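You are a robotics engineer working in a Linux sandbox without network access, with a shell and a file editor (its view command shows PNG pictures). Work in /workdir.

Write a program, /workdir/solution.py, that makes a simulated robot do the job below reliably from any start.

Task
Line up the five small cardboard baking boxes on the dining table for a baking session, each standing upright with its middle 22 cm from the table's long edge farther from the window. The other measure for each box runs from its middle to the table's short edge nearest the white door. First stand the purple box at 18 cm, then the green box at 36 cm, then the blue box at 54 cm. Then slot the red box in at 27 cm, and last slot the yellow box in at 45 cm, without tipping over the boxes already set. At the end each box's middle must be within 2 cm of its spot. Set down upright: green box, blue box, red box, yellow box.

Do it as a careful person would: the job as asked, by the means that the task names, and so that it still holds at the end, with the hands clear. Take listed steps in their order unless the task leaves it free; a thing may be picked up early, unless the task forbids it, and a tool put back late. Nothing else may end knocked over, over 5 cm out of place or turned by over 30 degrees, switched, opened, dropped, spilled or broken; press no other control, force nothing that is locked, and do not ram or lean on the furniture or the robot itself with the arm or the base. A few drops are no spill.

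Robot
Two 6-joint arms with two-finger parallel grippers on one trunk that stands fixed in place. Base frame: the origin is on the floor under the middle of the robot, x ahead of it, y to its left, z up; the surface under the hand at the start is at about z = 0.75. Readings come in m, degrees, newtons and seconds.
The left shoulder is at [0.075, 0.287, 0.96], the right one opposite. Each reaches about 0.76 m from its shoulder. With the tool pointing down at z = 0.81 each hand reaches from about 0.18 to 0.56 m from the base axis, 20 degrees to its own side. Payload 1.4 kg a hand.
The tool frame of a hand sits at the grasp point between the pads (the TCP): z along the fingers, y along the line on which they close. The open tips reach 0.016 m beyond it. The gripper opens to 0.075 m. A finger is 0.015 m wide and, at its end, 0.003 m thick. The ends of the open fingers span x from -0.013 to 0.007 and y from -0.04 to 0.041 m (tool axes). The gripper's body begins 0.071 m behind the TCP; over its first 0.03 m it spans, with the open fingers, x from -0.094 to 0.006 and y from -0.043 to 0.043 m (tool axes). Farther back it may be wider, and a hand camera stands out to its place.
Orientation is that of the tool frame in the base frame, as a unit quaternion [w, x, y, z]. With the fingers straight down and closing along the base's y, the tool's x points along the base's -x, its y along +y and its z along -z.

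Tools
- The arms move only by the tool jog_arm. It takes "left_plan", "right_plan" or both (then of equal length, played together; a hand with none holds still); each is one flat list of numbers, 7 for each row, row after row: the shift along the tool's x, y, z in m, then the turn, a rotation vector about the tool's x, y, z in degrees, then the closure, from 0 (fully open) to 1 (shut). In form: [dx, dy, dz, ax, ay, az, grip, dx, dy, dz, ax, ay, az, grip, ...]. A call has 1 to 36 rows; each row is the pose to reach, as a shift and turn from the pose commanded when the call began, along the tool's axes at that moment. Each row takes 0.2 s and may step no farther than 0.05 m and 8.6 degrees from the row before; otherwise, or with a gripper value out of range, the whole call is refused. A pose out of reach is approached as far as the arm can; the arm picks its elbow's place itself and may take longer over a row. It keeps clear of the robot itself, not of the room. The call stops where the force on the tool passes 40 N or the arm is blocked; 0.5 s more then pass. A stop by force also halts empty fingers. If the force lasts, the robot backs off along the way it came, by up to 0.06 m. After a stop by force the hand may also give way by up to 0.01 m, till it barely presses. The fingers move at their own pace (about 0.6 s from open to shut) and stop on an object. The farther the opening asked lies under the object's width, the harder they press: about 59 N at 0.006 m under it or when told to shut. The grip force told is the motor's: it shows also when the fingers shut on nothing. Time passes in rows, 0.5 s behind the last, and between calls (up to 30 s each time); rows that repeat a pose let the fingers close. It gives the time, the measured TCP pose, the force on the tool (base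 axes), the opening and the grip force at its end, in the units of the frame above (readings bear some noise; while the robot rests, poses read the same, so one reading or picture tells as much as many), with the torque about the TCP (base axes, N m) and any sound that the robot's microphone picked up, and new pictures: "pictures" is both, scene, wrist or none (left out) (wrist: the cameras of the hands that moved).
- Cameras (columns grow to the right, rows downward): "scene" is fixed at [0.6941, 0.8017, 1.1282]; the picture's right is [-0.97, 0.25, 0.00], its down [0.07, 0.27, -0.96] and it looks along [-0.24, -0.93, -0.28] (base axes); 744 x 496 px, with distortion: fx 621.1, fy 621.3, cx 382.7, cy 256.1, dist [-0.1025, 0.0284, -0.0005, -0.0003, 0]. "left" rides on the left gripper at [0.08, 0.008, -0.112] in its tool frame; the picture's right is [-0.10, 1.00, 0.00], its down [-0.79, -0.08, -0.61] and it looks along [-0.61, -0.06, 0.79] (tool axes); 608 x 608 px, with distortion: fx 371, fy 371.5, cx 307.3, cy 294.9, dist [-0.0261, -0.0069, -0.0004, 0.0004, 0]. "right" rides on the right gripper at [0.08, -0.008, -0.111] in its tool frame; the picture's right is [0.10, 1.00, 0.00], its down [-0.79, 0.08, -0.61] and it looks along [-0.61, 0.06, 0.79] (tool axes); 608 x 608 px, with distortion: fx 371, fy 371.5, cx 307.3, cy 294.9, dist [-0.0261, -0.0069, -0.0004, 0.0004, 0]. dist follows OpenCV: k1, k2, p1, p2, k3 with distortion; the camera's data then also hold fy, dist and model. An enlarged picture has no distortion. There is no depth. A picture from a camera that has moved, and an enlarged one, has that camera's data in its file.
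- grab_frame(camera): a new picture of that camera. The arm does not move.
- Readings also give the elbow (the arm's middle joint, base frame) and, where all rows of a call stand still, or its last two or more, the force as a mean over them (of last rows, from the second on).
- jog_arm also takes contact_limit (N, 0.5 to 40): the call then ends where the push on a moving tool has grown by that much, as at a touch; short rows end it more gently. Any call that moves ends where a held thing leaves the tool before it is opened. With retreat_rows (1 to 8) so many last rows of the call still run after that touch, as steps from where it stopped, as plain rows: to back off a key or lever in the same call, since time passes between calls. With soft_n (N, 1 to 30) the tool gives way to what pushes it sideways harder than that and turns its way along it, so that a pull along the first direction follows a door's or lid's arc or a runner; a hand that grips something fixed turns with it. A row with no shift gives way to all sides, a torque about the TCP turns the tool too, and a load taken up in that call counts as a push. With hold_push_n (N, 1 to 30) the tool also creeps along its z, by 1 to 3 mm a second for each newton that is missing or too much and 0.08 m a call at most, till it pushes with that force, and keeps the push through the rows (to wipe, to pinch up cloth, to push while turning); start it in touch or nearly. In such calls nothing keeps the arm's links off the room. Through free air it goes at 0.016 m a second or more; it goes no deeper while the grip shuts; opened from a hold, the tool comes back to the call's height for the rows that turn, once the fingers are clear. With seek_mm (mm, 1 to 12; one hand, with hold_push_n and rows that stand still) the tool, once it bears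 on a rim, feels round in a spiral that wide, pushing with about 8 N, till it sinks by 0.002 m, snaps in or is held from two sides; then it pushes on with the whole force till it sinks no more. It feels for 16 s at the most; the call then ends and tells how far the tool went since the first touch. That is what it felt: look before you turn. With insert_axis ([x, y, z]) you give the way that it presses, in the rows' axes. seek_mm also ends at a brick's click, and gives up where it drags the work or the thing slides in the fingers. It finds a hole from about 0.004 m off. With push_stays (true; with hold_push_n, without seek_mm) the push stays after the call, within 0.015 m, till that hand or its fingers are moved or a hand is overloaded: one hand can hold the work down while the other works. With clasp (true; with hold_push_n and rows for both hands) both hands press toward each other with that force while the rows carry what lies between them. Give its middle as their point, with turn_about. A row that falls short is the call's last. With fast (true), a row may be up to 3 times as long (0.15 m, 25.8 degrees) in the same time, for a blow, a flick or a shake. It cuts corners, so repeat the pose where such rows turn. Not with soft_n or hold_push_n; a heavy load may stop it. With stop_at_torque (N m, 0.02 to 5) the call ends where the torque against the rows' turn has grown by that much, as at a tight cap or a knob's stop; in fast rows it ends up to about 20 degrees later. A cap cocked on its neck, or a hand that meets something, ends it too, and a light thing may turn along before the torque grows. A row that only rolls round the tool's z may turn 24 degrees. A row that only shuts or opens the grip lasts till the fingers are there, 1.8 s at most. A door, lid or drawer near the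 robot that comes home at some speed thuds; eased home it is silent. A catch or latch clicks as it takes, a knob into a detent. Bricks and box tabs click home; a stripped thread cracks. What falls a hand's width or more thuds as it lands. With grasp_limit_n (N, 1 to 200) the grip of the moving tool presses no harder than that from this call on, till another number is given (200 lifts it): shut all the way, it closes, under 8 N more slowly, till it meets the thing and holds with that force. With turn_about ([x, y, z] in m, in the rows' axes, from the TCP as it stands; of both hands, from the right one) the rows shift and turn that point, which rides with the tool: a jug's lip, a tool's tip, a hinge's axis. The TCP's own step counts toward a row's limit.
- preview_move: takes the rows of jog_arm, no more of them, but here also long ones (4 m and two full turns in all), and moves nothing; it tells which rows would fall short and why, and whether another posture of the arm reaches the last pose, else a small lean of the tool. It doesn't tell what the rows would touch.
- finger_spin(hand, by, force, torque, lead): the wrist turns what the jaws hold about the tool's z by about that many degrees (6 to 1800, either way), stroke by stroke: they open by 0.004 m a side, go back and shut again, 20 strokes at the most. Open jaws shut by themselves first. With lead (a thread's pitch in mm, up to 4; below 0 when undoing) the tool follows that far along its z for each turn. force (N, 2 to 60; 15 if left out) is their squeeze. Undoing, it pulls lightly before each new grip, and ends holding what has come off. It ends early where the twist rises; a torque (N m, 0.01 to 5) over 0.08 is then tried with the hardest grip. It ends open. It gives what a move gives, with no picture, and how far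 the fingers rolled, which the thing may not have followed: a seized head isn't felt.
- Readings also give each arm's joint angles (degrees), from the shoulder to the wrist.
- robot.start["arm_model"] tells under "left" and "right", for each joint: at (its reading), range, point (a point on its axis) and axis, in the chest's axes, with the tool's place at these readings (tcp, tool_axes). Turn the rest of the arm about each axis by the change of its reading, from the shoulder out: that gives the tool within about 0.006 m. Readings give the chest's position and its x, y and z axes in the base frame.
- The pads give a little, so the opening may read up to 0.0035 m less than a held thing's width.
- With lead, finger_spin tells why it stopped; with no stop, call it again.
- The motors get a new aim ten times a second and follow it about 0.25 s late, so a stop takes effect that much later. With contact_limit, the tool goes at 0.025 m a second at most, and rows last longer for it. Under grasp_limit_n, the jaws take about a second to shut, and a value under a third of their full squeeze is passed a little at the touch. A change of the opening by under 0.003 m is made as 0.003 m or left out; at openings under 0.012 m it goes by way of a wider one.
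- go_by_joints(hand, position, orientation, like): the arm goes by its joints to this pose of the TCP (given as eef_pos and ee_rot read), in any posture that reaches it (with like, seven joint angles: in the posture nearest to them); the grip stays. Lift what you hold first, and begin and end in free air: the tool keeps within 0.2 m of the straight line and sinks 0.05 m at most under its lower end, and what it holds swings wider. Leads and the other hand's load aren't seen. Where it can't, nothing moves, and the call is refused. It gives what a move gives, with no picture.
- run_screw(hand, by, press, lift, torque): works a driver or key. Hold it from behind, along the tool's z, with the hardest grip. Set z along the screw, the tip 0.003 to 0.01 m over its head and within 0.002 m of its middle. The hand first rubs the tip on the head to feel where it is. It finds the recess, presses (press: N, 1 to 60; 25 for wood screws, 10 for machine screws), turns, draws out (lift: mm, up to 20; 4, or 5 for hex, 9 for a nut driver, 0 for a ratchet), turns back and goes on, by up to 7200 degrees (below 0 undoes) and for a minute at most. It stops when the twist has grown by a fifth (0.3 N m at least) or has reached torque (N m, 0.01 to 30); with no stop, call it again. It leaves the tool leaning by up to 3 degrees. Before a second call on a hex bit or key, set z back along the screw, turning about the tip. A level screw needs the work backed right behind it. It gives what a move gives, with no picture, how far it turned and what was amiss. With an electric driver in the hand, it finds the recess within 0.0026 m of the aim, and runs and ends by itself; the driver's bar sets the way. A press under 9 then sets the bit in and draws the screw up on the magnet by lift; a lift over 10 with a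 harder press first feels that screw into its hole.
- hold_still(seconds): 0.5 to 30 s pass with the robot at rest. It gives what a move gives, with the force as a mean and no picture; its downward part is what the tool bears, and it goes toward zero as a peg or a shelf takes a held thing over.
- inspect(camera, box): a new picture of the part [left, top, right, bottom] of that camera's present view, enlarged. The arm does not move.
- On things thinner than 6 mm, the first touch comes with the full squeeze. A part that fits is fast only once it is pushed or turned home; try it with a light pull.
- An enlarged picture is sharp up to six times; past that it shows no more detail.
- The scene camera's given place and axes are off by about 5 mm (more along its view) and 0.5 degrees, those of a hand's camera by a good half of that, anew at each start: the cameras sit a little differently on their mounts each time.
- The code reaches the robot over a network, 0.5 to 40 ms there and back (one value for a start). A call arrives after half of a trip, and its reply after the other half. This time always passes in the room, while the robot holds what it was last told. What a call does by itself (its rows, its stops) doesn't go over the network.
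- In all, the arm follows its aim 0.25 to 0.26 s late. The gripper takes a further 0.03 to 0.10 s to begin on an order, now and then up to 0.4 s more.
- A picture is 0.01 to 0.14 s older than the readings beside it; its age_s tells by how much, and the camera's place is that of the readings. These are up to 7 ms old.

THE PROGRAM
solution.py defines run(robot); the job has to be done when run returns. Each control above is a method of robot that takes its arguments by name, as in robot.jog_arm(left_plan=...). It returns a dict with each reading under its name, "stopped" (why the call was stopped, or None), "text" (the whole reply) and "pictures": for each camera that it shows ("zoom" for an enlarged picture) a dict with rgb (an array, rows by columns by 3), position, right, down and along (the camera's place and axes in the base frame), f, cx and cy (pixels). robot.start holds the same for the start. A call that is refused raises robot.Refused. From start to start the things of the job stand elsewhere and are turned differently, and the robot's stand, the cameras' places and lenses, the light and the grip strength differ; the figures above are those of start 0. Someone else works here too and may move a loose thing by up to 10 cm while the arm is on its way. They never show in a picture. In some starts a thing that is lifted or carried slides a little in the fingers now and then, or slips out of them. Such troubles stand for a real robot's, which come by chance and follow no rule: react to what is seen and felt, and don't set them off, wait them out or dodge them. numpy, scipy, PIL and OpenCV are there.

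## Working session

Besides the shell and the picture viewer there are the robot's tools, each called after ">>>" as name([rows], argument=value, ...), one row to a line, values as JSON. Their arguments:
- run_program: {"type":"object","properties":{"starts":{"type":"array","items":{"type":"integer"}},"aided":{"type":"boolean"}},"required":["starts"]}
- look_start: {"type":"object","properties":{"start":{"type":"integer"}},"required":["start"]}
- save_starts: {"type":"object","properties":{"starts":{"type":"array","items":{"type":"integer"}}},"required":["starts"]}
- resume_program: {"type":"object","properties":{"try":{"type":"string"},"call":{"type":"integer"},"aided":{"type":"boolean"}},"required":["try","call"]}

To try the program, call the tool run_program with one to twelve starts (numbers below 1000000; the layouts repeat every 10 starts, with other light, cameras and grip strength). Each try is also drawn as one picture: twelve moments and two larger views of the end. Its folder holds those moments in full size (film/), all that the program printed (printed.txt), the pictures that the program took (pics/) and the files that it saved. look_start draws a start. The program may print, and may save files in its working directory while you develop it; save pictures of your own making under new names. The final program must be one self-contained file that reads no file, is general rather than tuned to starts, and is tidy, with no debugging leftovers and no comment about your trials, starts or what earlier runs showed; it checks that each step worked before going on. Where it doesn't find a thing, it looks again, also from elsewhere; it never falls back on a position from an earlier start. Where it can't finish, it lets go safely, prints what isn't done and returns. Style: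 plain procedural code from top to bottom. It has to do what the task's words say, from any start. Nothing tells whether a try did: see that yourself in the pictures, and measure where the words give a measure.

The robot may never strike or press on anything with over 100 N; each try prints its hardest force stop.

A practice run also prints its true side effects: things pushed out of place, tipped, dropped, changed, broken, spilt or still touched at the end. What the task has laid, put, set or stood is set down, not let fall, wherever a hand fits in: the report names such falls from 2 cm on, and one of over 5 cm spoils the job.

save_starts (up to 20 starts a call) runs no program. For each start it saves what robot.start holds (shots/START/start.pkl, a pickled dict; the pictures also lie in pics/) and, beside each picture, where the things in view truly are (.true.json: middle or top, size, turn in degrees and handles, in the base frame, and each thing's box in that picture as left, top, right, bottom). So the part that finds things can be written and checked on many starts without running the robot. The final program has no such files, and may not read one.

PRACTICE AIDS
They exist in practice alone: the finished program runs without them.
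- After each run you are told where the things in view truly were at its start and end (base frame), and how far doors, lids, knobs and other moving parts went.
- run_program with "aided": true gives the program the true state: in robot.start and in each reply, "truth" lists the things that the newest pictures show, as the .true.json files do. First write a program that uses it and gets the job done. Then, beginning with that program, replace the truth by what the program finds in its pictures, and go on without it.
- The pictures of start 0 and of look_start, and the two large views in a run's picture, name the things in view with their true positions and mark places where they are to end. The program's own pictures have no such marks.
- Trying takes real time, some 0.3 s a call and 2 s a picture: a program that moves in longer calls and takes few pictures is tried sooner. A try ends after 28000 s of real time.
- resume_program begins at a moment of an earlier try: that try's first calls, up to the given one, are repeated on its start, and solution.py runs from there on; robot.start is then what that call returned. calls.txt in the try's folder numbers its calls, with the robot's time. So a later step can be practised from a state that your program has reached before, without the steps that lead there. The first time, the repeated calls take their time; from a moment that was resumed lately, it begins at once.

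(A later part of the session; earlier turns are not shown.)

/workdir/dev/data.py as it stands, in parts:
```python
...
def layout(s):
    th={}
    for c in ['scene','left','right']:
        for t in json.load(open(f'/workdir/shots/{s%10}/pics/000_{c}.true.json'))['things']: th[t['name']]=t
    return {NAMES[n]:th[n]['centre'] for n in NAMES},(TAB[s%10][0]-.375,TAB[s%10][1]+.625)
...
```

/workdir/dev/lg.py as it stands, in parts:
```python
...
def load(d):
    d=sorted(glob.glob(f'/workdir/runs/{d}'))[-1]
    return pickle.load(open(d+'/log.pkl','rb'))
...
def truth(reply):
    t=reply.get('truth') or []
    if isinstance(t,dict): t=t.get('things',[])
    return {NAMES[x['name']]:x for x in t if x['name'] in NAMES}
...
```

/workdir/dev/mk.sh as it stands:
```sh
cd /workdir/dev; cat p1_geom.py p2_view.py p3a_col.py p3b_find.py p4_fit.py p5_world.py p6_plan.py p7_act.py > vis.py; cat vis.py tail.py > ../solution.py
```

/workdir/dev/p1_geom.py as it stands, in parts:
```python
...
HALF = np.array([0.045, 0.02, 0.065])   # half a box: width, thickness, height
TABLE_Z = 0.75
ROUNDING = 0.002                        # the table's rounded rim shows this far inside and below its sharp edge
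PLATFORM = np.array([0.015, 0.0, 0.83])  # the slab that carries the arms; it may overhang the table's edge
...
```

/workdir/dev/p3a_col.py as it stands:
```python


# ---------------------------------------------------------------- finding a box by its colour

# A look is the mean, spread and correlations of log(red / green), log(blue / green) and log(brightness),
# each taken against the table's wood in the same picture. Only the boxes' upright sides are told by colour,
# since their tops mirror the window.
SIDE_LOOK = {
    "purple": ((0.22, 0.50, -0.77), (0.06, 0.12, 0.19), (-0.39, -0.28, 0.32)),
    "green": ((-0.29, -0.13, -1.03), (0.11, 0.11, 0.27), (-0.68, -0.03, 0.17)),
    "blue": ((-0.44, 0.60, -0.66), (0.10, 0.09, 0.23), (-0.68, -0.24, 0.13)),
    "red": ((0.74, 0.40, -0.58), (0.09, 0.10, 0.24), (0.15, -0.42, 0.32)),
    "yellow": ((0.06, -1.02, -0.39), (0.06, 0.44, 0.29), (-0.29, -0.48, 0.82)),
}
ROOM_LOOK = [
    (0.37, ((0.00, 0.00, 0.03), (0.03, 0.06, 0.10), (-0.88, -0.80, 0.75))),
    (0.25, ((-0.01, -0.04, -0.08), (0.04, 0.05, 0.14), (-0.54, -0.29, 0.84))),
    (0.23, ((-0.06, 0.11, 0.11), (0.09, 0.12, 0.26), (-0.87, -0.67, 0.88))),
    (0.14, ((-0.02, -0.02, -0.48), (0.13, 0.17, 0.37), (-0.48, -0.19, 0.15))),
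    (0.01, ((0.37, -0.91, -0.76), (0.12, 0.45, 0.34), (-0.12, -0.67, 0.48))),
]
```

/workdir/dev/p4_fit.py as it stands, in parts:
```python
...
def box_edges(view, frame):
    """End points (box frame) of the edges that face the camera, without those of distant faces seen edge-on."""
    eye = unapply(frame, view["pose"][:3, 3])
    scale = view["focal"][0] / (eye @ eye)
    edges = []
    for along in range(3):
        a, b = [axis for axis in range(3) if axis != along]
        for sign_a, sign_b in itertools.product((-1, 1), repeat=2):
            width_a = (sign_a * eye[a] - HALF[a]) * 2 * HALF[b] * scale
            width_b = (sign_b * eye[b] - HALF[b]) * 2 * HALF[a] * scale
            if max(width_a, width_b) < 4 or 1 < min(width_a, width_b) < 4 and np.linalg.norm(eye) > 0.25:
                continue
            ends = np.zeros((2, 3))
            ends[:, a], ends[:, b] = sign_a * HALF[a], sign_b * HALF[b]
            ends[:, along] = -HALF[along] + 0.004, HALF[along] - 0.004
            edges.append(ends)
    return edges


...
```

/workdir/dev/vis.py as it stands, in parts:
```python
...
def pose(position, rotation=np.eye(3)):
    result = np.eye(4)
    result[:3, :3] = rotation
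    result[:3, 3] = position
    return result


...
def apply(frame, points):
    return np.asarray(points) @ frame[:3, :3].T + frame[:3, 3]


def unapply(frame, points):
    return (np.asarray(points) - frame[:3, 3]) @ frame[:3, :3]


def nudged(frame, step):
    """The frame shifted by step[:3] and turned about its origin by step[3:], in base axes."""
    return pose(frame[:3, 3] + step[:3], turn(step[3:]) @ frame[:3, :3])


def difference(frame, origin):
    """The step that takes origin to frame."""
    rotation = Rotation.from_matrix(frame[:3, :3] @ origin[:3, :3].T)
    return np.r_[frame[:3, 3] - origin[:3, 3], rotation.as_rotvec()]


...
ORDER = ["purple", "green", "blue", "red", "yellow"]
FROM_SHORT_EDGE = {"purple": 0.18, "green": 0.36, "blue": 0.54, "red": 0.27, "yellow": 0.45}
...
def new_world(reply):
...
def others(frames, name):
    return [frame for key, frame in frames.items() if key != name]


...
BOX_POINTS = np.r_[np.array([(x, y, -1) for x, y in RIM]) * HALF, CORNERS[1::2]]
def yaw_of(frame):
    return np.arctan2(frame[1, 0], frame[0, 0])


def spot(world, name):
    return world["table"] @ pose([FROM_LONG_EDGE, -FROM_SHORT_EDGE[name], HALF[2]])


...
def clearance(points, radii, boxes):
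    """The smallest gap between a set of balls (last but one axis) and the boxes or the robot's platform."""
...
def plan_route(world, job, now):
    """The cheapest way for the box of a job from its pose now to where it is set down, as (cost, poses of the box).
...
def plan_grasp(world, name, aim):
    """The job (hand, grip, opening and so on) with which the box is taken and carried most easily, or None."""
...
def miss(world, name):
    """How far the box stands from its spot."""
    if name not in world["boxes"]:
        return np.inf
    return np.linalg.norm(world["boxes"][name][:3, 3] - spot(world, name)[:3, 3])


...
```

```bash
cd /workdir/dev; cat t15.py; cat t4.py; cat lg.py; ls ../runs | tail -40; export OMP_NUM_THREADS=1 OPENBLAS_NUM_THREADS=1; python t15.py '011_*'
```

```text
"""map error (measured - true, table frame) of the boxes after each look_over; and the true miss at the end"""
from lg import *
import sys,os
for d in sorted(sum([glob.glob('/workdir/runs/'+a) for a in sys.argv[1:]],[])):
    L=load(os.path.basename(d)); s=int(d.split('start')[1]); lay,tab=layout(s); T={k:{'centre':v} for k,v in lay.items()}; out=[]; fn=[]; stops=0; jobs=[]
    for e in L:
        if e[0]=='call': T.update(truth(e[3])); fn=e[4]; stops+=bool(e[3]['stopped']) or 'out of reach' in e[3]['text']
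        if e[0]=='plan_grasp':
            jobs.append(e[1][0][0]+(e[4]['hand'][0].upper() if e[4] else '-'))
        if e[0]=='plan_grasp' or e is [x for x in L if x[0]=='observe'][-1]:
            W=e[3]; err=np.array([V.unapply(W['table'],f[:3,3])[:2]-(np.array(T[k]['centre'][:2])-tab) for k,f in W['boxes'].items()])*1000
            out.append('%.0f,%.0f'%tuple(err.mean(0)))
    me=[V.unapply(W['table'],W['boxes'][k][:3,3])[:2]-[.22,-V.FROM_SHORT_EDGE[k]] for k in V.ORDER]
    tr=[np.array(T[k]['centre'][:2])-tab-[.22,-V.FROM_SHORT_EDGE[k]] for k in V.ORDER]
    print(s,' '.join(jobs),'stops',stops,'| map',' '.join(out),'| seen max %.0f true max %.0f'%(1000*max(map(np.linalg.norm,me)),1000*max(map(np.linalg.norm,tr))))
import vis as V, numpy as np, time, cv2
from data import *; from mont import *
ims=[]
for s in range(10):
    lay,tab=layout(s); W=V.new_world(None); W['table']=V.pose([*tab,0.75]); W['boxes']={k:V.pose([*v[:2],.815]) for k,v in lay.items()}
    im=np.full((400,300,3),255,np.uint8); P=lambda p:np.round(np.c_[(p[:,0]-0.2)*500,(0.42-p[:,1])*480]).astype(np.int32)
    COL=dict(purple=(160,0,200),green=(0,150,0),blue=(0,0,255),red=(255,0,0),yellow=(220,190,0))
    def box(f,c,t): cv2.polylines(im,[P(V.apply(f,V.CORNERS[[0,2,6,4]]))],True,c,t)
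    for k,f in W['boxes'].items(): box(f,COL[k],2)
    out=[];t=time.time()
    for n in V.ORDER:
        for it in range(4):
            g=V.plan_grasp(W,n,'spot')
            if g is None: out.append(n+' NONE'); break
            c,route=V.plan_route(W,g,g['start']); arr=V.alike(route[-1],V.spot(W,n),1e-4,1)
            R=np.array([r[:3,3] for r in route]); cv2.polylines(im,[P(R)],False,COL[n],1); box(route[-1],COL[n],1)
            tool=np.linalg.inv(g['grip'])
            gap=min(V.clearance(V.apply(r,V.BOX_POINTS),0,V.others(W['boxes'],n)) for r in route); out.append('g%.0f '%(gap*1000)+'%s%s %.0f/%.0f o%.0f c%.1f l%.0f%s'%(n[0],g['hand'][0].upper(),np.degrees(np.arctan2(tool[0,2],-tool[2,2])),-tool[0,3]*1000,g['opening']*1000,c,(R[:,2].max()-.815)*1000,'' if arr else '*'))
            W['boxes'][n]=route[-1]
            if arr: break
    print(s,'%.0fs'%(time.time()-t),' | '.join(out)); ims.append(im)
mont(ims,5,(300,400),'m1.png',list(range(10)))
import pickle, glob, cv2, numpy as np, copy
import vis as V
from data import *; from mont import *
def load(d):
    d=sorted(glob.glob(f'/workdir/runs/{d}'))[-1]
    return pickle.load(open(d+'/log.pkl','rb'))
def full(reply):
    r=dict(reply); r['pictures']={k:dict(p,rgb=cv2.imdecode(p['rgb'],cv2.IMREAD_COLOR)) for k,p in reply['pictures'].items()}; return r
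def calls(L): return [e for e in L if e[0]=='call']
def truth(reply):
    t=reply.get('truth') or []
    if isinstance(t,dict): t=t.get('things',[])
    return {NAMES[x['name']]:x for x in t if x['name'] in NAMES}
def survey_views(L,k=0):
    """views of the k-th map_scene"""
    idx=[i for i,e in enumerate(L) if e[0]=='map_scene'][k]
    W=copy.deepcopy(L[idx][2]); cs=[]
    for e in L[:idx][::-1]:
        if e[0]=='call':
            if 'survey' not in e[4]: break
            cs.append(e)
        elif e[0]=='map_scene' and e[4]: break
    views=[]
    for e in cs[::-1]:
        W['reply']=full(e[3]); views+=[V.placed_view(W,h) for h in V.SIDE if h in W['reply']['pictures']]
    return W,views
def observes(L):
    """yield (call number, reply, entry)"""
    n=0
    for e in L:
        if e[0]=='call': n+=1; r=e[3]
        elif e[0]=='observe': yield n,r,e
def picture(W,hand,scale=1):
    v=V.placed_view(W,hand); fr=list(W['boxes'].values())+([V.held_pose(W)] if W['held'] else [])
    ms=[V.box_marks(v,{'pose':f},[g for g in fr if g is not f],3) for f in fr]
    return draw(V,v,[f for f in fr if V.unapply(v['pose'],V.apply(f,V.CORNERS))[:,2].min()>0.01],ms,scale),ms
005_start2
006_start20
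006_start21
006_start22
006_start23
006_start24
006_start25
007_start30
007_start33
007_start35
007_start36
008_start31
008_start32
008_start34
008_start37
008_start38
008_start39
008_start40
008_start41
008_start42
008_start44
009_start50
009_start51
009_start52
009_start53
009_start54
009_start55
009_start56
009_start57
009_start58
009_start62
009_start72
009_start82
010_start59
011_start32
011_start37
011_start41
011_start42
011_start60
011_start63
32 pR gR bR rL yL stops 0 | map 2,-4 1,-3 1,-3 2,-2 2,-3 2,-3 | seen max 5 true max 7
37 pL gR bR rL yL stops 0 | map 0,-3 0,-2 1,-2 1,-2 2,-2 2,-3 | seen max 4 true max 5
41 pL gR bR rL yL stops 0 | map 3,-4 5,-4 5,-3 5,-3 5,-3 6,-4 | seen max 5 true max 12
42 pR gR bR rL yL stops 0 | map 1,-3 1,-3 1,-3 0,-3 1,-3 1,-3 | seen max 6 true max 8
60 pR gR bR rL yL stops 0 | map 1,-3 1,-3 0,-2 1,-2 1,-3 2,-3 | seen max 4 true max 5
63 pR gR bR rL yL stops 0 | map -0,-4 -1,-4 -1,-3 -1,-3 -0,-3 0,-3 | seen max 5 true max 4
```

```bash
cd /workdir/dev; export OMP_NUM_THREADS=1 OPENBLAS_NUM_THREADS=1; cat > t16.py <<'EOF'
"""per-box: map error and true miss at the end"""
from lg import *
import sys,os
E=[];M=[]
for d in sorted(sum([glob.glob('/workdir/runs/'+a) for a in sys.argv[1:]],[])):
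    L=load(os.path.basename(d)); s=int(d.split('start')[1]); lay,tab=layout(s); T={}
    for e in L:
        if e[0]=='call': T.update(truth(e[3]))
    W=[x for x in L if x[0]=='observe'][-1][3]
    order=['purple','red','green','yellow','blue']
    if set(W['boxes'])!=set(order): continue
    err=np.array([V.unapply(W['table'],W['boxes'][k][:3,3])[:2]-(np.array(T[k]['centre'][:2])-tab) for k in order])*1000
    tr=np.array([np.array(T[k]['centre'][:2])-tab-[.22,-V.FROM_SHORT_EDGE[k]] for k in order])*1000
    print(s,'ex',err[:,0].round(0),'ey',err[:,1].round(0),'| tx',tr[:,0].round(0),'ty',tr[:,1].round(0))
    if np.abs(tr).max()<16: E.append(err);M.append(tr)
print(np.mean(E,0).T.round(1),np.std(E,0).T.round(1),np.mean(M,0).T.round(1),np.std(M,0).T.round(1),sep='\n')
EOF
python t16.py '007_*' '008_*' '011_*'
```

```text
30 ex [2. 2. 2. 2. 2.] ey [-1. -2. -3. -4. -5.] | tx [ 2. -3. -1. -2. -2.] ty [3. 2. 3. 4. 3.]
33 ex [ 2.  1.  0.  0. -0.] ey [-1. -2. -3. -4. -4.] | tx [-0. -1. -0. -2.  1.] ty [4. 2. 5. 2. 5.]
35 ex [ 1. -0.  1.  1.  1.] ey [-1. -3. -3. -4. -5.] | tx [ 6.  2.  0. -1.  2.] ty [-4.  1.  4.  5.  6.]
36 ex [ 1.  1.  0. -0.  0.] ey [-2. -2. -3. -4. -5.] | tx [-1.  1. -1. -3. -0.] ty [-2.  1.  6.  4.  2.]
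31 ex [ 0.  0.  0. -0. -0.] ey [-1. -3. -3. -4. -5.] | tx [-1.  1. -1. -3.  2.] ty [2. 2. 3. 3. 5.]
32 ex [-25. -24. -24. -25. -25.] ey [-2. -2. -3. -4. -5.] | tx [30. 28. 24. 26. 28.] ty [-1.  0.  2.  7.  8.]
34 ex [2. 2. 2. 2. 2.] ey [-2. -2. -3. -3. -5.] | tx [-1. -1. -3. -6.  1.] ty [2. 3. 5. 1. 5.]
37 ex [1. 2. 3. 3. 3.] ey [-2. -2. -3. -4. -4.] | tx [ 3. -3. -2. -5. -4.] ty [2. 3. 6. 4. 4.]
38 ex [1. 1. 2. 1. 1.] ey [-2. -3. -3. -4. -4.] | tx [ 2. -2.  2. -2.  4.] ty [-1.  2.  6.  4.  4.]
39 ex [2. 2. 2. 2. 2.] ey [-1. -3. -2. -4. -4.] | tx [ 3. -1. -1. -4.  1.] ty [ 2. -1.  4.  2.  6.]
40 ex [4. 4. 5. 5. 4.] ey [-2. -3. -4. -5. -5.] | tx [-2. -2. -3. -5. -3.] ty [6. 3. 4. 4. 5.]
41 ex [5. 6. 4. 5. 4.] ey [-1.  0. -3. -2. -5.] | tx [ -4. 227.  -6. 222.  -3.] ty [ -1. 147.   4. 210.   5.]
42 ex [-2. -1. -1. -2. -1.] ey [-2. -2. -3. -4. -4.] | tx [5. 0. 2. 1. 0.] ty [1. 1. 2. 5. 3.]
44 ex [1. 1. 2. 1. 2.] ey [-1. -2. -3. -3. -4.] | tx [ 3. -3. -0. -3.  1.] ty [-0.  4.  4.  6.  5.]
32 ex [2. 3. 2. 2. 2.] ey [-1. -2. -3. -4. -5.] | tx [-2. -5.  0. -5.  0.] ty [4. 2. 7. 3. 2.]
37 ex [2. 2. 3. 3. 2.] ey [-1. -2. -3. -3. -4.] | tx [ 2. -0. -2. -4. -4.] ty [4. 1. 5. 3. 3.]
41 ex [6. 6. 6. 6. 6.] ey [-1. -3. -4. -5. -6.] | tx [ -7.  -6.  -4. -11.  -5.] ty [2. 2. 6. 4. 7.]
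42 ex [1. 2. 1. 1. 0.] ey [-2. -2. -3. -4. -4.] | tx [-2. -3.  5. -4.  1.] ty [4. 3. 4. 4. 8.]
60 ex [2. 2. 2. 3. 3.] ey [-1. -2. -3. -5. -4.] | tx [ 1. -2.  0. -3.  1.] ty [2. 3. 5. 4. 3.]
63 ex [-0.  0. -0.  0.  0.] ey [-2. -3. -3. -4. -5.] | tx [ 2. -1.  1. -3.  3.] ty [3. 3. 4. 3. 1.]
[[ 1.5  1.7  1.8  1.6  1.7]
 [-1.5 -2.4 -3.  -4.  -4.6]]
[[1.6 1.6 1.7 1.8 1.6]
 [0.4 0.4 0.4 0.4 0.6]]
[[ 0.7 -1.6 -0.4 -3.6 -0.1]
 [ 1.9  2.1  4.6  3.6  4.3]]
[[3.  2.  2.1 2.4 2.5]
 [2.4 1.1 1.3 1.2 1.8]]
```

```bash
cd /workdir/dev; cat t12.py; cat reg.py; cat data.py
```

```text
from lg import *
import sys,os,time
from multiprocessing import Pool
cv2.setNumThreads(1)
NV=int(sys.argv[1])
def one(d):
    L=load(os.path.basename(d)); s=int(d.split('start')[1]); lay,tab=layout(s); W=V.new_world(None); views=[]
    for e in calls(L)[:NV]:
        if 'survey' not in e[4] and '009' not in d: break
        W['reply']=full(e[3]); views+=[V.placed_view(W,h) for h in V.SIDE]
    t=time.time(); ok=V.map_scene(W,views); t=time.time()-t; T=W['table']
    if T is None: return '%d no table'%s
    err=np.array([V.unapply(T,W['boxes'][k][:3,3])[:2]-(np.array(lay[k][:2])-tab) for k in W['boxes']])*1000
    yaw=[((V.yaw_of(f)-V.yaw_of(T))/V.DEG+90)%180-90 for f in W['boxes'].values()]
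    out=[]
    for i,v in enumerate(views):
        fr=list(W['boxes'].values())
        ms=[V.box_marks(v,{'pose':f},V.others(W['boxes'],k),3) for k,f in W['boxes'].items()]
        tm=V.table_marks(v,{'pose':T},fr,4)
        if '-o' in sys.argv: dd=V.difference(v['pose'],v['read']); out.append(str(np.round(dd[3:]@v['read'][:3,:3]/V.DEG,1).tolist()).replace(' ','')); continue
        out.append('%.0f/%d,%.0f/%d'%(sum(map(V.agreement,ms)),sum(m['tried'] for m in ms),V.agreement(tm),tm['tried']))
    return '%d ok%d n%d mean%s max%.0f yaw%.1f cpu%.0f  %s'%(s,ok,len(err),np.round(err.mean(0)).astype(int).tolist(),np.linalg.norm(err,axis=1).max(),np.abs(yaw).max(),t,' '.join(out[::2]+['|']+out[1::2]) if '-v' in sys.argv else '')
with Pool(2) as p:
    for x in p.imap(one,sorted(sum([glob.glob('/workdir/runs/'+a) for a in sys.argv[2:]],[]))): print(x,flush=True)
"""replay all observes of runs with the present code"""
from lg import *
import sys,os,time
from multiprocessing import Pool
cv2.setNumThreads(1)
def one(dd):
    L=load(os.path.basename(dd)); out=[]; old=new=0; dz=[]; t=time.time(); cnt=0; target=None
    n=0
    for e in L:
        if e[0]=='plan_grasp': target=e[1][0]
        if e[0]=='call': n+=1; r=e[3]; fn=e[4]
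        if e[0]!='observe': continue
        W=copy.deepcopy(e[2]); W['reply']=full(r); s=V.observe(W,e[1][0]); cnt+=1
        old+=len(e[4]); new+=len(s); T=truth(r)
        if ('pick_up' in fn or 'carry' in fn) and target not in s: out.append('%d:no-%s'%(n,target[0]))
        for k,f in W['boxes'].items():
            if k in e[2]['boxes'] and not V.alike(f,e[2]['boxes'][k],0.006,5): out.append('%d:%s moved %s'%(n,k[0],np.round((f-e[2]['boxes'][k])[:2,3]*1000).astype(int).tolist()))
        if W['held'] and W['held']['name'] in T:
            d=(V.held_pose(W)[2,3]-T[W['held']['name']]['centre'][2])*1000; dz.append(d)
            if abs(d)>6: out.append('%d:dz%.0f'%(n,d))
    return '%s shown %d->%d dz %.1f+-%.1f cpu/obs %.1f  %s'%(os.path.basename(dd),old,new,np.mean(dz or [0]),np.std(dz or [0]),(time.time()-t)/max(cnt,1),' '.join(out))
if __name__=='__main__':
    with Pool(2) as p:
        for x in p.imap(one,[d for a in sys.argv[1:] for d in sorted(glob.glob('/workdir/runs/'+a))]): print(x,flush=True)
import pickle, json, glob, numpy as np
NAMES={'sultanas box':'purple','ground almonds box':'green','marzipan box':'blue','cake cases box':'red','strawberry jelly box':'yellow'}
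TAB={0:(.595,-.325),1:(.595,-.225),2:(.495,-.275),3:(.545,-.325),4:(.545,-.225),5:(.595,-.275),6:(.545,-.275),7:(.545,-.225),8:(.595,-.275),9:(.545,-.275)}
def layout(s):
    th={}
    for c in ['scene','left','right']:
        for t in json.load(open(f'/workdir/shots/{s%10}/pics/000_{c}.true.json'))['things']: th[t['name']]=t
    return {NAMES[n]:th[n]['centre'] for n in NAMES},(TAB[s%10][0]-.375,TAB[s%10][1]+.625)
def logs():
    yield 0,pickle.load(open('/workdir/runs/002_start0/log.pkl','rb'))
    for s in range(1,11): yield s,pickle.load(open(f'/workdir/runs/003_start{s}/log.pkl','rb'))
def draw(V,view,frames,marks=(),scale=1):
    import cv2
    im=view['rgb'].copy()
    if scale!=1: im=cv2.resize(im,None,fx=scale,fy=scale)
    im[cv2.resize(view['free'],im.shape[1::-1])<.5]//=2
    for f in frames:
        for e in V.box_edges(view,f):
            p=(V.project(view,V.apply(f,e))+.5)*scale-.5
            if np.abs(p).max()<3000: cv2.line(im,*[tuple(np.round(q*16).astype(int)) for q in p],(0,255,255),1,cv2.LINE_AA,4)
    for m in marks:
        if m['view'] is not view or not len(m['place']): continue
        e=V.misfit(m); p=V.project(view,V.apply(m['body']['pose'],m['point']))-m['normal']*e[:,None]
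        for q,k in zip((p+.5)*scale-.5,e): cv2.circle(im,tuple(np.round(q).astype(int)),2,(0,255,0) if abs(k)<1 else (255,0,0),-1)
    return im
```

```bash
cd /workdir/dev; export OMP_NUM_THREADS=1 OPENBLAS_NUM_THREADS=1; cp -r /workdir/dev /tmp/dev_backup_ctx; time python t12.py 3 '011_*' '007_*' -v
python - <<'EOF'
s=open('p4_fit.py').read()
s=s.replace("ends[:, a], ends[:, b] = sign_a * HALF[a], sign_b * HALF[b]","ends[:, a], ends[:, b] = sign_a * (HALF[a] - FOLD), sign_b * (HALF[b] - FOLD)")
open('p4_fit.py','w').write(s)
s=open('p1_geom.py').read()
s=s.replace("TABLE_Z = 0.75\n","FOLD = 0.0003                           # a box's folded edges show this far inside its sharp outline\nTABLE_Z = 0.75\n")
open('p1_geom.py','w').write(s)
EOF
sh mk.sh; python t12.py 3 '011_*' '007_*' -v
```

```text
30 ok2 n5 mean[0, -3] max5 yaw0.5 cpu7  74/79,8/8 62/62,12/12 | 90/95,5/5 116/125,15/18
33 ok2 n5 mean[0, -4] max6 yaw0.4 cpu8  84/86,9/9 65/67,8/8 | 103/106,1/1 99/106,14/18
35 ok2 n5 mean[0, -2] max4 yaw0.8 cpu8  77/81,9/9 63/65,11/11 | 96/102,4/4 111/118,13/17
36 ok2 n5 mean[1, -3] max5 yaw0.7 cpu4  100/103,11/11 54/56,7/7 | 104/106,4/4 119/119,19/21
32 ok2 n5 mean[2, -4] max5 yaw0.4 cpu12  81/85,10/10 66/67,8/8 76/79,0/0 | 101/116,6/6 92/103,6/7 63/64,19/20
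37 ok2 n5 mean[0, -3] max4 yaw0.6 cpu23  105/117,8/9 58/63,7/7 96/100,12/12 | 102/114,1/4 109/124,14/17 24/29,19/19
41 ok4 n5 mean[3, -4] max6 yaw0.3 cpu12  95/99,9/12 37/38,9/9 103/105,13/13 | 62/68,4/5 96/103,17/21 63/65,18/19
42 ok2 n5 mean[1, -3] max4 yaw0.4 cpu12  78/79,10/10 66/66,7/7 75/75,0/0 | 110/114,6/6 95/99,6/6 63/64,18/19
60 ok4 n5 mean[1, -3] max4 yaw0.5 cpu11  73/79,8/8 64/64,12/12 77/81,10/16 | 91/99,4/4 119/128,15/19 46/50,18/18
63 ok3 n5 mean[0, -4] max6 yaw0.5 cpu10  81/84,8/8 70/71,9/9 63/71,15/15 | 106/107,2/2 103/110,16/19 34/34,16/16
30 ok2 n5 mean[-2, -1] max3 yaw0.5 cpu8  75/80,8/8 61/62,12/12 | 89/95,4/4 116/125,14/17
33 ok2 n5 mean[-2, -1] max3 yaw0.4 cpu9  84/86,9/9 65/67,8/8 | 103/106,2/2 102/109,15/19
35 ok2 n5 mean[-3, -1] max3 yaw0.8 cpu8  77/81,9/9 63/65,11/11 | 95/102,4/4 113/118,12/17
36 ok2 n5 mean[-2, -1] max2 yaw0.5 cpu4  97/98,10/11 54/56,7/7 | 104/106,2/2 118/119,16/20
32 ok2 n5 mean[0, -1] max1 yaw0.5 cpu13  81/85,10/10 43/68,8/8 76/79,0/0 | 102/116,6/6 91/103,6/7 63/64,19/20
37 ok2 n5 mean[-2, -1] max2 yaw0.6 cpu20  105/117,8/9 59/63,7/7 97/100,12/12 | 104/114,1/4 109/124,14/18 25/29,18/19
41 ok4 n5 mean[1, -2] max2 yaw0.3 cpu13  94/99,9/12 37/38,9/9 103/105,13/13 | 63/68,4/5 95/103,17/21 62/65,18/19
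42 ok2 n5 mean[-1, -1] max2 yaw0.4 cpu13  78/79,10/10 68/68,7/7 75/75,0/0 | 108/114,6/6 95/99,5/6 63/64,19/20
60 ok3 n5 mean[-1, -1] max2 yaw0.3 cpu12  74/79,8/8 64/64,12/12 73/80,12/16 | 95/105,3/3 117/128,15/19 50/50,18/18
63 ok3 n5 mean[-2, -1] max3 yaw0.5 cpu15  81/84,8/8 69/70,9/9 63/71,15/15 | 106/107,1/1 106/111,17/19 34/34,15/15
real	0m59.885s
user	1m49.094s
sys	0m0.366s
```

```bash
cd /workdir/dev; export OMP_NUM_THREADS=1 OPENBLAS_NUM_THREADS=1; cat > corrupt.py <<'EOF'


# ======== development: pretend that the box stood elsewhere when its grasp was planned
_real_move_box = move_box
_fooled = set()


def move_box(robot, world, name):
    rng = np.random.default_rng(int(abs(world["table"][0, 3]) * 1e7) + len(_fooled))
    if name not in _fooled:
        _fooled.add(name)
        if rng.random() < 0.6:
            true = world["boxes"][name]
            for _ in range(100):
                a = rng.uniform(0, 2 * np.pi)
                false = nudged(true, np.r_[rng.uniform(0.03, 0.10) * np.array([np.cos(a), np.sin(a)]), 0, 0, 0, rng.normal(0, 0.15)])
                if clearance(apply(false, BOX_POINTS), 0, others(world["boxes"], name)) > 0.02 and false[0, 3] > world["table"][0, 3] + 0.08:
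                    world["boxes"][name] = false
                    print("fooled", name, np.round(difference(false, true), 3))
                    break
    return _real_move_box(robot, world, name)
EOF
sh mk.sh; cat vis.py corrupt.py tail.py > ../solution.py; python -c "import ast;ast.parse(open('/workdir/solution.py').read())"
```

```text
(no output)
```

>>> run_program(starts=[64,65,66,68,69,70], aided=true)

```text
start 64: the program ran to its end; ended at 221 s after 73 calls; force stops 0; side effects: none; picture: runs/012_start64/film.png
truly, at the start (base frame, m): sultanas box middle [0.502, 0.047, 0.815], turned 180.0 degrees; dining table top [0.545, -0.225, 0.75], turned 90.0 degrees; ground almonds box middle [0.505, -0.167, 0.815], turned 180.0 degrees; marzipan box middle [0.414, -0.224, 0.815], turned -180.0 degrees; cake cases box middle [0.55, 0.214, 0.815], turned 180.0 degrees; strawberry jelly box middle [0.628, 0.136, 0.815], turned 180.0 degrees; green breakfast mug middle [0.57, -0.411, 0.796], turned 90.0 degrees
truly, at the end (base frame, m): sultanas box middle [0.397, 0.218, 0.815], turned 180.0 degrees; dining table top [0.545, -0.225, 0.75], turned 90.0 degrees; ground almonds box middle [0.391, 0.04, 0.815], turned 180.0 degrees; marzipan box middle [0.395, -0.14, 0.815], turned -179.0 degrees; cake cases box middle [0.39, 0.128, 0.815], turned 180.0 degrees; strawberry jelly box middle [0.391, -0.05, 0.815], turned -180.0 degrees; yellow napkin middle [0.35, -0.551, 0.751], its own corners [[0.504, -0.675, 0.751], [0.474, -0.397, 0.75], [0.196, -0.427, 0.75], [0.225, -0.702, 0.75]], 100% lying open; green breakfast mug middle [0.57, -0.411, 0.796], turned 90.0 degrees
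Done: all five boxes stand at their spots.

start 65: the program ran to its end; ended at 74 s after 18 calls; force stops 0; side effects: none; picture: runs/012_start65/film.png
truly, at the start (base frame, m): sultanas box middle [0.587, -0.066, 0.815], turned 180.0 degrees; ground almonds box middle [0.698, -0.105, 0.815], turned 180.0 degrees; marzipan box middle [0.524, -0.249, 0.815], turned -180.0 degrees; cake cases box middle [0.552, 0.173, 0.815], turned 180.0 degrees; strawberry jelly box middle [0.638, 0.099, 0.815], turned 180.0 degrees
truly, at the end (base frame, m): sultanas box middle [0.447, 0.166, 0.815], turned 180.0 degrees; dining table top [0.595, -0.275, 0.75], turned 90.0 degrees; ground almonds box middle [0.698, -0.105, 0.815], turned 180.0 degrees; marzipan box middle [0.524, -0.249, 0.815], turned -180.0 degrees; cake cases box middle [0.552, 0.173, 0.815], turned 180.0 degrees; strawberry jelly box middle [0.638, 0.099, 0.815], turned 180.0 degrees; yellow napkin middle [0.4, -0.601, 0.751], its own corners [[0.554, -0.725, 0.751], [0.524, -0.447, 0.75], [0.246, -0.477, 0.75], [0.275, -0.752, 0.75]], 100% lying open; green breakfast mug middle [0.62, -0.461, 0.796], turned 90.0 degrees
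fooled green [ 0.059  0.042  0.     0.    -0.    -0.367]
Not done: no safe way was found to take the green box to its spot. Not seen standing at their spots: green, blue, red, yellow.

start 66: the program ran to its end; ended at 291 s after 87 calls; force stops 0; side effects: none; picture: runs/012_start66/film.png
truly, at the start (base frame, m): sultanas box middle [0.518, -0.081, 0.815], turned -180.0 degrees; dining table top [0.545, -0.275, 0.75], turned 90.0 degrees; ground almonds box middle [0.51, -0.186, 0.815], turned -180.0 degrees; marzipan box middle [0.435, -0.251, 0.815], turned -180.0 degrees; cake cases box middle [0.554, 0.235, 0.815], turned -180.0 degrees; strawberry jelly box middle [0.497, 0.061, 0.815], turned -180.0 degrees
truly, at the end (base frame, m): sultanas box middle [0.393, 0.17, 0.815], turned -179.0 degrees; dining table top [0.545, -0.275, 0.75], turned 90.0 degrees; ground almonds box middle [0.398, -0.007, 0.815], turned -179.0 degrees; marzipan box middle [0.395, -0.192, 0.815], turned 180.0 degrees; cake cases box middle [0.394, 0.079, 0.815], turned -180.0 degrees; strawberry jelly box middle [0.393, -0.098, 0.815], turned 180.0 degrees; yellow napkin middle [0.35, -0.601, 0.751], its own corners [[0.504, -0.725, 0.751], [0.474, -0.447, 0.75], [0.196, -0.477, 0.75], [0.226, -0.751, 0.75]], 100% lying open; green breakfast mug middle [0.57, -0.461, 0.796], turned 90.0 degrees
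fooled green [-0.009  0.047  0.    -0.     0.    -0.183]
fooled blue [-0.083 -0.015  0.     0.    -0.    -0.121]
fooled yellow [ 0.02   0.062  0.    -0.    -0.     0.124]
Done: all five boxes stand at their spots.

start 68: the program ran to its end; ended at 283 s after 88 calls; force stops 0; side effects: none; picture: runs/012_start68/film.png
truly, at the start (base frame, m): sultanas box middle [0.539, -0.051, 0.815], turned -180.0 degrees; dining table top [0.595, -0.275, 0.75], turned 90.0 degrees; ground almonds box middle [0.652, -0.093, 0.815], turned -180.0 degrees; marzipan box middle [0.568, -0.299, 0.815], turned -180.0 degrees; cake cases box middle [0.631, 0.282, 0.815], turned -180.0 degrees; strawberry jelly box middle [0.629, 0.137, 0.815], turned -180.0 degrees
truly, at the end (base frame, m): sultanas box middle [0.443, 0.171, 0.815], turned 180.0 degrees; dining table top [0.595, -0.275, 0.75], turned 90.0 degrees; ground almonds box middle [0.442, -0.009, 0.815], turned 179.0 degrees; marzipan box middle [0.441, -0.187, 0.815], turned 180.0 degrees; cake cases box middle [0.441, 0.081, 0.815], turned -180.0 degrees; strawberry jelly box middle [0.438, -0.1, 0.815], turned 179.0 degrees; yellow napkin middle [0.4, -0.601, 0.751], its own corners [[0.554, -0.725, 0.751], [0.524, -0.447, 0.75], [0.246, -0.477, 0.75], [0.276, -0.751, 0.75]], 100% lying open; green breakfast mug middle [0.62, -0.461, 0.796], turned 90.0 degrees
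truly, parts that move: black pepper lid turns from 0 (shut) to 115 (open) degrees: -0 at the start, -0 to -0 on the way, -0 at the end; table salt lid turns from 0 (shut) to 115 (open) degrees: -0 at the start, -0 to -0 on the way, -0 at the end
fooled green [-0.054 -0.008  0.     0.    -0.     0.247]
Done: all five boxes stand at their spots.

start 69: the program ran to its end; ended at 311 s after 85 calls; force stops 0; side effects: none; picture: runs/012_start69/film.png
truly, at the start (base frame, m): sultanas box middle [0.526, -0.053, 0.815], turned 180.0 degrees; dining table top [0.545, -0.275, 0.75], turned 90.0 degrees; ground almonds box middle [0.592, -0.147, 0.815], turned 180.0 degrees; marzipan box middle [0.563, -0.36, 0.815], turned -180.0 degrees; cake cases box middle [0.665, 0.196, 0.815], turned 180.0 degrees; strawberry jelly box middle [0.609, 0.054, 0.815], turned 180.0 degrees; green breakfast mug middle [0.57, -0.461, 0.796], turned 90.0 degrees; yellow napkin middle [0.35, -0.601, 0.751], its own corners [[0.504, -0.725, 0.751], [0.474, -0.447, 0.75], [0.196, -0.477, 0.75], [0.225, -0.752, 0.75]], 100% lying open
truly, at the end (base frame, m): sultanas box middle [0.393, 0.172, 0.815], turned 180.0 degrees; dining table top [0.545, -0.275, 0.75], turned 90.0 degrees; ground almonds box middle [0.391, -0.006, 0.815], turned 180.0 degrees; marzipan box middle [0.393, -0.188, 0.815], turned 180.0 degrees; cake cases box middle [0.389, 0.079, 0.815], turned 180.0 degrees; strawberry jelly box middle [0.387, -0.102, 0.815], turned 180.0 degrees; yellow napkin middle [0.35, -0.601, 0.751], its own corners [[0.504, -0.725, 0.751], [0.474, -0.447, 0.75], [0.196, -0.477, 0.75], [0.225, -0.752, 0.75]], 100% lying open; green breakfast mug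 middle [0.57, -0.461, 0.796], turned 90.0 degrees
truly, parts that move: black pepper lid turns from 0 (shut) to 115 (open) degrees: -0 at the start, -0 to -0 on the way, -0 at the end; table salt lid turns from 0 (shut) to 115 (open) degrees: -0 at the start, -0 to -0 on the way, -0 at the end
fooled green [ 0.037 -0.022  0.    -0.    -0.    -0.055]
fooled blue [-0.043  0.008  0.     0.     0.    -0.329]
fooled red [ 0.015 -0.036  0.    -0.    -0.    -0.285]
Done: all five boxes stand at their spots.

start 70: the program ran to its end; ended at 310 s after 90 calls; force stops 0; side effects: none; picture: runs/012_start70/film.png
truly, at the start (base frame, m): sultanas box middle [0.504, -0.1, 0.815], turned -180.0 degrees; dining table top [0.595, -0.325, 0.75], turned 90.0 degrees; ground almonds box middle [0.586, -0.177, 0.815], turned -180.0 degrees; marzipan box middle [0.7, -0.232, 0.815], turned -180.0 degrees; cake cases box middle [0.591, 0.189, 0.815], turned -180.0 degrees; strawberry jelly box middle [0.604, 0.077, 0.815], turned -180.0 degrees
truly, at the end (base frame, m): sultanas box middle [0.437, 0.119, 0.815], turned -180.0 degrees; dining table top [0.595, -0.325, 0.75], turned 90.0 degrees; ground almonds box middle [0.438, -0.059, 0.815], turned -180.0 degrees; marzipan box middle [0.441, -0.238, 0.815], turned -179.0 degrees; cake cases box middle [0.44, 0.031, 0.815], turned 180.0 degrees; strawberry jelly box middle [0.437, -0.152, 0.815], turned -180.0 degrees; yellow napkin middle [0.4, -0.651, 0.751], its own corners [[0.554, -0.775, 0.751], [0.524, -0.497, 0.75], [0.246, -0.527, 0.75], [0.276, -0.801, 0.75]], 100% lying open
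fooled purple [-0.032 -0.054  0.    -0.    -0.    -0.23 ]
fooled blue [-0.052 -0.037  0.    -0.     0.     0.125]
fooled red [-0.071  0.04   0.     0.    -0.     0.093]
Done: all five boxes stand at their spots.
```

```bash
cd /workdir/dev; export OMP_NUM_THREADS=1 OPENBLAS_NUM_THREADS=1; cat > t17.py <<'EOF'
"""offline plans with one box moved by up to 10 cm just before its turn"""
import vis as V, numpy as np, time, sys
from data import *
from multiprocessing import Pool
def one(seed):
    rng=np.random.default_rng(seed); s=seed%10
    lay,tab=layout(s); W=V.new_world(None); W['table']=V.pose([*tab,0.75]); W['boxes']={k:V.pose([*v[:2],.815]) for k,v in lay.items()}
    when=rng.integers(5); who=V.ORDER[when] if rng.random()<.7 else V.ORDER[rng.integers(5)]
    for n in V.ORDER[:when]: W['boxes'][n]=V.spot(W,n)
    for _ in range(200):
        a=rng.uniform(0,2*np.pi); f=V.nudged(W['boxes'][who],np.r_[rng.uniform(.04,.1)*np.array([np.cos(a),np.sin(a)]),0,0,0,rng.normal(0,.15)])
        if V.clearance(V.apply(f,V.BOX_POINTS),0,V.others(W['boxes'],who))>.012 and f[0,3]>tab[0]+.07 and f[1,3]<tab[1]-.04: break
    W['boxes'][who]=f; out=[]; ok=True; t=time.time()
    for it in range(14):
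        wait=[k for k in V.ORDER if V.miss(W,k)>.012]
        if not wait: break
        n=wait[0]
        place=V.apply(V.spot(W,n),V.BOX_POINTS+[0,0,.01]); way=[k for k,g in W['boxes'].items() if k!=n and V.clearance(place,0,[g])<.012]
        g=V.plan_grasp(W,way[0],'aside') if way else V.plan_grasp(W,n,'spot')
        if g is None: out.append(n+' NONE'); ok=False; break
        c,route=V.plan_route(W,g,g['start']); tool=np.linalg.inv(g['grip'])
        out.append('%s%s%s%.0f c%.1f'%(g['name'][0],g['hand'][0].upper(),'a' if way else '',np.degrees(np.arctan2(tool[0,2],-tool[2,2])),c))
        W['boxes'][g['name']]=route[-1]
    else: ok=False
    return '%s %d %s at %d -> %.3f %.3f %.0f | %s'%('ok  ' if ok else 'FAIL',seed,who,when,f[0,3],f[1,3],V.yaw_of(f)/V.DEG,' | '.join(out))
if __name__=='__main__':
    seeds=range(int(sys.argv[1]),int(sys.argv[2])) if sys.argv[1]!='-' else map(int,sys.argv[2:])
    with Pool(2) as p:
        for x in p.imap(one,seeds): print(x,flush=True)
EOF
time python t17.py 0 150 > t17.out; grep -c ok t17.out; grep FAIL t17.out; python t15.py '012_*'
```

```text
148
FAIL 45 yellow at 4 -> 0.646 0.011 -1 | yellow NONE
FAIL 81 purple at 0 -> 0.738 0.054 11 | purple NONE
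64 pL gR bR rL yL stops 0 | map -2,-1 -3,-1 -2,-0 -2,0 -2,0 -1,-0 | seen max 6 true max 7
65 pL g- stops 0 | map 0,-0 -0,0 12,9 | seen max 321 true max 281
66 pR gR gR bR bR rL yL yL stops 0 | map -3,-1 -4,8 -3,-1 -20,-4 -4,-1 -4,-1 1,12 -3,-1 -3,-1 | seen max 5 true max 9
68 pL gR gR bR rL yL stops 0 | map -1,-1 -12,-2 -2,-0 -1,-0 -1,-1 -0,-1 1,-1 | seen max 3 true max 3
69 pL gR gR bR bR rL rL yL stops 0 | map -2,-1 6,-6 -1,-0 -10,1 -2,-1 1,-8 -2,-1 -1,-1 -0,-1 | seen max 4 true max 4
70 pR pR gR bR bR rL rL yL stops 0 | map -6,-12 1,-1 1,-1 -9,-8 1,-2 -13,7 1,-1 1,-1 2,-1 | seen max 3 true max 4
real	6m56.209s
user	13m3.730s
sys	0m33.532s
```

```bash
cd /workdir/dev; export OMP_NUM_THREADS=1 OPENBLAS_NUM_THREADS=1; python - <<'EOF'
from data import *
import numpy as np
for s in range(10):
    lay,tab=layout(s)
    print(s,np.round(tab,2),' '.join('%s(%.3f,%.3f|%.2f,%.2f d%.2f)'%(k[0],v[0],v[1],v[0]-tab[0],v[1]-tab[1],np.hypot(v[0]-.075,abs(v[1])-.287)) for k,v in lay.items()))
EOF
python t4.py; awk '{print}' t17.out | grep -E 'c[6-9]\.|c1[0-9]\.' | head -30
```

```text
0 [0.22 0.3 ] p(0.504,-0.100|0.28,-0.40 d0.47) g(0.586,-0.177|0.37,-0.48 d0.52) b(0.700,-0.232|0.48,-0.53 d0.63) r(0.591,0.189|0.37,-0.11 d0.53) y(0.604,0.077|0.38,-0.22 d0.57)
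1 [0.22 0.4 ] p(0.673,0.094|0.45,-0.31 d0.63) g(0.543,-0.069|0.32,-0.47 d0.52) b(0.512,-0.204|0.29,-0.60 d0.44) r(0.667,0.277|0.45,-0.12 d0.59) y(0.662,0.160|0.44,-0.24 d0.60)
2 [0.12 0.35] p(0.613,-0.050|0.49,-0.40 d0.59) g(0.446,-0.131|0.33,-0.48 d0.40) b(0.465,-0.307|0.35,-0.66 d0.39) r(0.524,0.107|0.40,-0.24 d0.48) y(0.517,0.044|0.40,-0.31 d0.50)
3 [0.17 0.3 ] p(0.513,-0.040|0.34,-0.34 d0.50) g(0.479,-0.274|0.31,-0.57 d0.40) b(0.457,-0.360|0.29,-0.66 d0.39) r(0.534,0.167|0.36,-0.13 d0.47) y(0.622,0.045|0.45,-0.26 d0.60)
4 [0.17 0.4 ] p(0.502,0.047|0.33,-0.35 d0.49) g(0.505,-0.167|0.33,-0.57 d0.45) b(0.414,-0.224|0.24,-0.62 d0.34) r(0.550,0.214|0.38,-0.19 d0.48) y(0.628,0.136|0.46,-0.26 d0.57)
5 [0.22 0.35] p(0.587,-0.066|0.37,-0.42 d0.56) g(0.698,-0.105|0.48,-0.45 d0.65) b(0.524,-0.249|0.30,-0.60 d0.45) r(0.552,0.173|0.33,-0.18 d0.49) y(0.638,0.099|0.42,-0.25 d0.59)
6 [0.17 0.35] p(0.518,-0.081|0.35,-0.43 d0.49) g(0.510,-0.186|0.34,-0.54 d0.45) b(0.435,-0.251|0.26,-0.60 d0.36) r(0.554,0.235|0.38,-0.11 d0.48) y(0.497,0.061|0.33,-0.29 d0.48)
7 [0.17 0.4 ] p(0.579,0.086|0.41,-0.31 d0.54) g(0.528,-0.102|0.36,-0.50 d0.49) b(0.634,-0.219|0.46,-0.62 d0.56) r(0.580,0.323|0.41,-0.08 d0.51) y(0.579,0.148|0.41,-0.25 d0.52)
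8 [0.22 0.35] p(0.539,-0.051|0.32,-0.40 d0.52) g(0.652,-0.093|0.43,-0.44 d0.61) b(0.568,-0.299|0.35,-0.65 d0.49) r(0.631,0.282|0.41,-0.07 d0.56) y(0.629,0.137|0.41,-0.21 d0.57)
9 [0.17 0.35] p(0.526,-0.053|0.36,-0.40 d0.51) g(0.592,-0.147|0.42,-0.50 d0.54) b(0.563,-0.360|0.39,-0.71 d0.49) r(0.665,0.196|0.49,-0.15 d0.60) y(0.609,0.054|0.44,-0.30 d0.58)
0 7s g37 pR 35/-0 o75 c0.4 l25 | g28 gR 30/0 o75 c0.4 l25 | g140 bR 45/0 o75 c0.4 l25 | g42 rL 30/0 o75 c0.7 l25 | g42 yL 35/-0 o75 c4.9 l25* | g43 yR 20/0 o75 c0.1 l25
1 5s g26 pL 50/12 o53 c0.6 l25 | g95 gR 30/0 o75 c0.2 l25 | g140 bR 20/0 o75 c0.1 l25 | g43 rL 35/-0 o75 c0.9 l25 | g37 yL 40/0 o75 c1.2 l40
2 7s g44 pR 40/0 o75 c0.6 l25 | g82 gR 20/0 o75 c0.2 l25 | g127 bR 20/0 o75 c0.2 l25 | g23 rL 20/0 o53 c1.2 l25 | g31 yL 25/-0 o75 c0.6 l25
3 6s g45 pR 30/0 o75 c0.3 l25 | g46 gR 20/0 o68 c0.3 l25 | g140 bR 20/0 o75 c0.2 l25 | g42 rL 20/0 o75 c0.7 l25 | g38 yL 40/0 o75 c1.5 l25
4 5s g60 pL 25/-0 o75 c0.3 l25 | g17 gR 20/0 o75 c0.7 l25 | g140 bR 20/0 o75 c0.1 l25 | g28 rL 25/-0 o75 c0.5 l25 | g44 yL 35/-0 o75 c0.5 l25
5 8s g21 pL 55/0 o75 c0.9 l25 | g122 gR 55/0 o75 c0.4 l25 | g139 bR 20/0 o75 c0.2 l25 | g22 rL 25/-0 o75 c1.1 l25 | g36 yL 35/24 o75 c1.2 l25
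6 11s g43 pL 45/0 o75 c0.4 l25 | g25 gR 15/-0 o75 c0.6 l25 | g140 bR 20/0 o75 c0.1 l25 | g13 rL 20/0 o75 c1.6 l25 | g17 yL 25/-0 o75 c1.4 l25
7 6s g22 pL 30/0 o53 c0.6 l25 | g79 gR 25/-0 o75 c0.2 l25 | g139 bR 35/-0 o75 c0.3 l25 | g30 rL 20/0 o75 c0.9 l25 | g36 yL 30/0 o75 c0.6 l25
8 7s g23 pL 45/0 o75 c0.7 l25 | g140 gR 45/0 o75 c0.3 l25 | g139 bR 20/0 o75 c0.2 l25 | g43 rL 30/0 o75 c0.7 l25 | g41 yL 35/12 o75 c1.2 l25
9 5s g50 pL 40/0 o75 c0.3 l25 | g105 gR 30/0 o75 c0.3 l25 | g140 bR 20/0 o75 c0.3 l25 | g26 rL 40/0 o75 c0.9 l40 | g32 yL 40/0 o75 c1.0 l40
```

```bash
cd /workdir/dev; export OMP_NUM_THREADS=1 OPENBLAS_NUM_THREADS=1; sed -i 's/^FOLD = 0.0003 /FOLD = 0.00025/' p1_geom.py; grep FOLD p1_geom.py; sh mk.sh; cat > t18.py <<'EOF'
"""offline plans on random layouts"""
import vis as V, numpy as np, time, sys
from multiprocessing import Pool
R={'purple':(.28,.50,-.43,-.30),'green':(.28,.50,-.58,-.43),'blue':(.24,.50,-.72,-.52),'red':(.30,.50,-.25,-.07),'yellow':(.30,.50,-.32,-.20)}
def make(seed):
    rng=np.random.default_rng(seed)
    while True:
        tab=rng.choice([.12,.17,.22],p=[.15,.45,.4]),rng.choice([.3,.35,.4])
        B={k:V.pose([tab[0]+rng.uniform(*r[:2]),tab[1]+rng.uniform(*r[2:]),.815]) for k,r in R.items()}
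        if all(np.hypot(f[0,3]-.075,abs(f[1,3])-.287)<.66 and V.clearance(V.apply(f,V.BOX_POINTS),0,V.others(B,k))>.02 for k,f in B.items()): break
    W=V.new_world(None); W['table']=V.pose([*tab,0.75]); W['boxes']=B; return W
def one(seed):
    W=make(seed); out=[]; ok=True; start=' '.join('%s%.3f,%.3f'%(k[0],*f[:2,3]) for k,f in W['boxes'].items())
    for it in range(14):
        wait=[k for k in V.ORDER if V.miss(W,k)>.012]
        if not wait: break
        n=wait[0]
        if hasattr(V,'next_job'): g=V.next_job(W,n)
        else:
            place=V.apply(V.spot(W,n),V.BOX_POINTS+[0,0,.01]); way=[k for k,g in W['boxes'].items() if k!=n and V.clearance(place,0,[g])<.012]
            g=V.plan_grasp(W,way[0],'aside') if way else V.plan_grasp(W,n,'spot')
        if g is None: out.append(n+' NONE'); ok=False; break
        c,route=V.plan_route(W,g,g['start']); tool=np.linalg.inv(g['grip'])
        out.append('%s%s%s%.0f c%.1f'%(g['name'][0],g['hand'][0].upper(),g['aim'][0] if g['aim']!='spot' else '',np.degrees(np.arctan2(tool[0,2],-tool[2,2])),c))
        W['boxes'][g['name']]=route[-1]
    else: ok=False
    return '%s %d tab %.2f %.2f %s | %s'%('ok  ' if ok else 'FAIL',seed,*W['table'][:2,3],start,' | '.join(out))
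if __name__=='__main__':
    seeds=range(int(sys.argv[1]),int(sys.argv[2])) if sys.argv[1]!='-' else map(int,sys.argv[2:])
    with Pool(2) as p:
        for x in p.imap(one,seeds): print(x,flush=True)
EOF
time python t18.py 0 110 > t18.out; grep -c ok t18.out; grep FAIL t18.out
```

```text
FOLD = 0.00025                          # a box's folded edges show this far inside its sharp outline
102
FAIL 5 tab 0.22 0.30 p0.613,-0.093 g0.512,-0.222 b0.566,-0.411 r0.530,0.230 y0.650,0.008 | pR40 c0.4 | gR20 c0.2 | bR25 c0.3 | rL20 c0.6 | yellow NONE
FAIL 10 tab 0.22 0.30 p0.571,-0.093 g0.633,-0.230 b0.636,-0.389 r0.570,0.207 y0.640,0.011 | pR35 c0.4 | gR35 c0.3 | bR35 c0.3 | rL25 c0.6 | yellow NONE
FAIL 27 tab 0.22 0.30 p0.527,-0.088 g0.705,-0.162 b0.463,-0.380 r0.579,0.220 y0.601,0.002 | pR35 c0.4 | gR50 c0.4 | bR20 c0.2 | rL25 c0.6 | yellow NONE
FAIL 35 tab 0.22 0.30 p0.687,-0.105 g0.576,-0.257 b0.597,-0.390 r0.682,0.120 y0.554,0.095 | pR50 c0.7 | gR25 c0.3 | bR30 c0.3 | red NONE
FAIL 38 tab 0.22 0.30 p0.647,-0.078 g0.615,-0.221 b0.566,-0.376 r0.687,0.144 y0.645,0.056 | pR45 c0.4 | gR30 c0.3 | bR25 c0.2 | rL45 c1.2 | yellow NONE
FAIL 56 tab 0.22 0.30 p0.514,-0.019 g0.716,-0.227 b0.512,-0.363 r0.663,0.109 y0.631,0.028 | pL35 c0.4 | gR50 c0.4 | bR20 c0.2 | rL40 c1.1 | yellow NONE
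FAIL 60 tab 0.17 0.30 p0.651,-0.002 g0.661,-0.209 b0.559,-0.405 r0.484,0.085 y0.510,0.005 | rLa20 c0.2 | purple NONE
FAIL 106 tab 0.22 0.35 p0.527,-0.020 g0.712,-0.209 b0.545,-0.332 r0.584,0.110 y0.647,0.038 | pL35 c0.3 | gR50 c0.4 | bR20 c0.2 | rL30 c0.5 | yellow NONE
real	6m44.916s
user	12m43.143s
sys	0m31.110s
```

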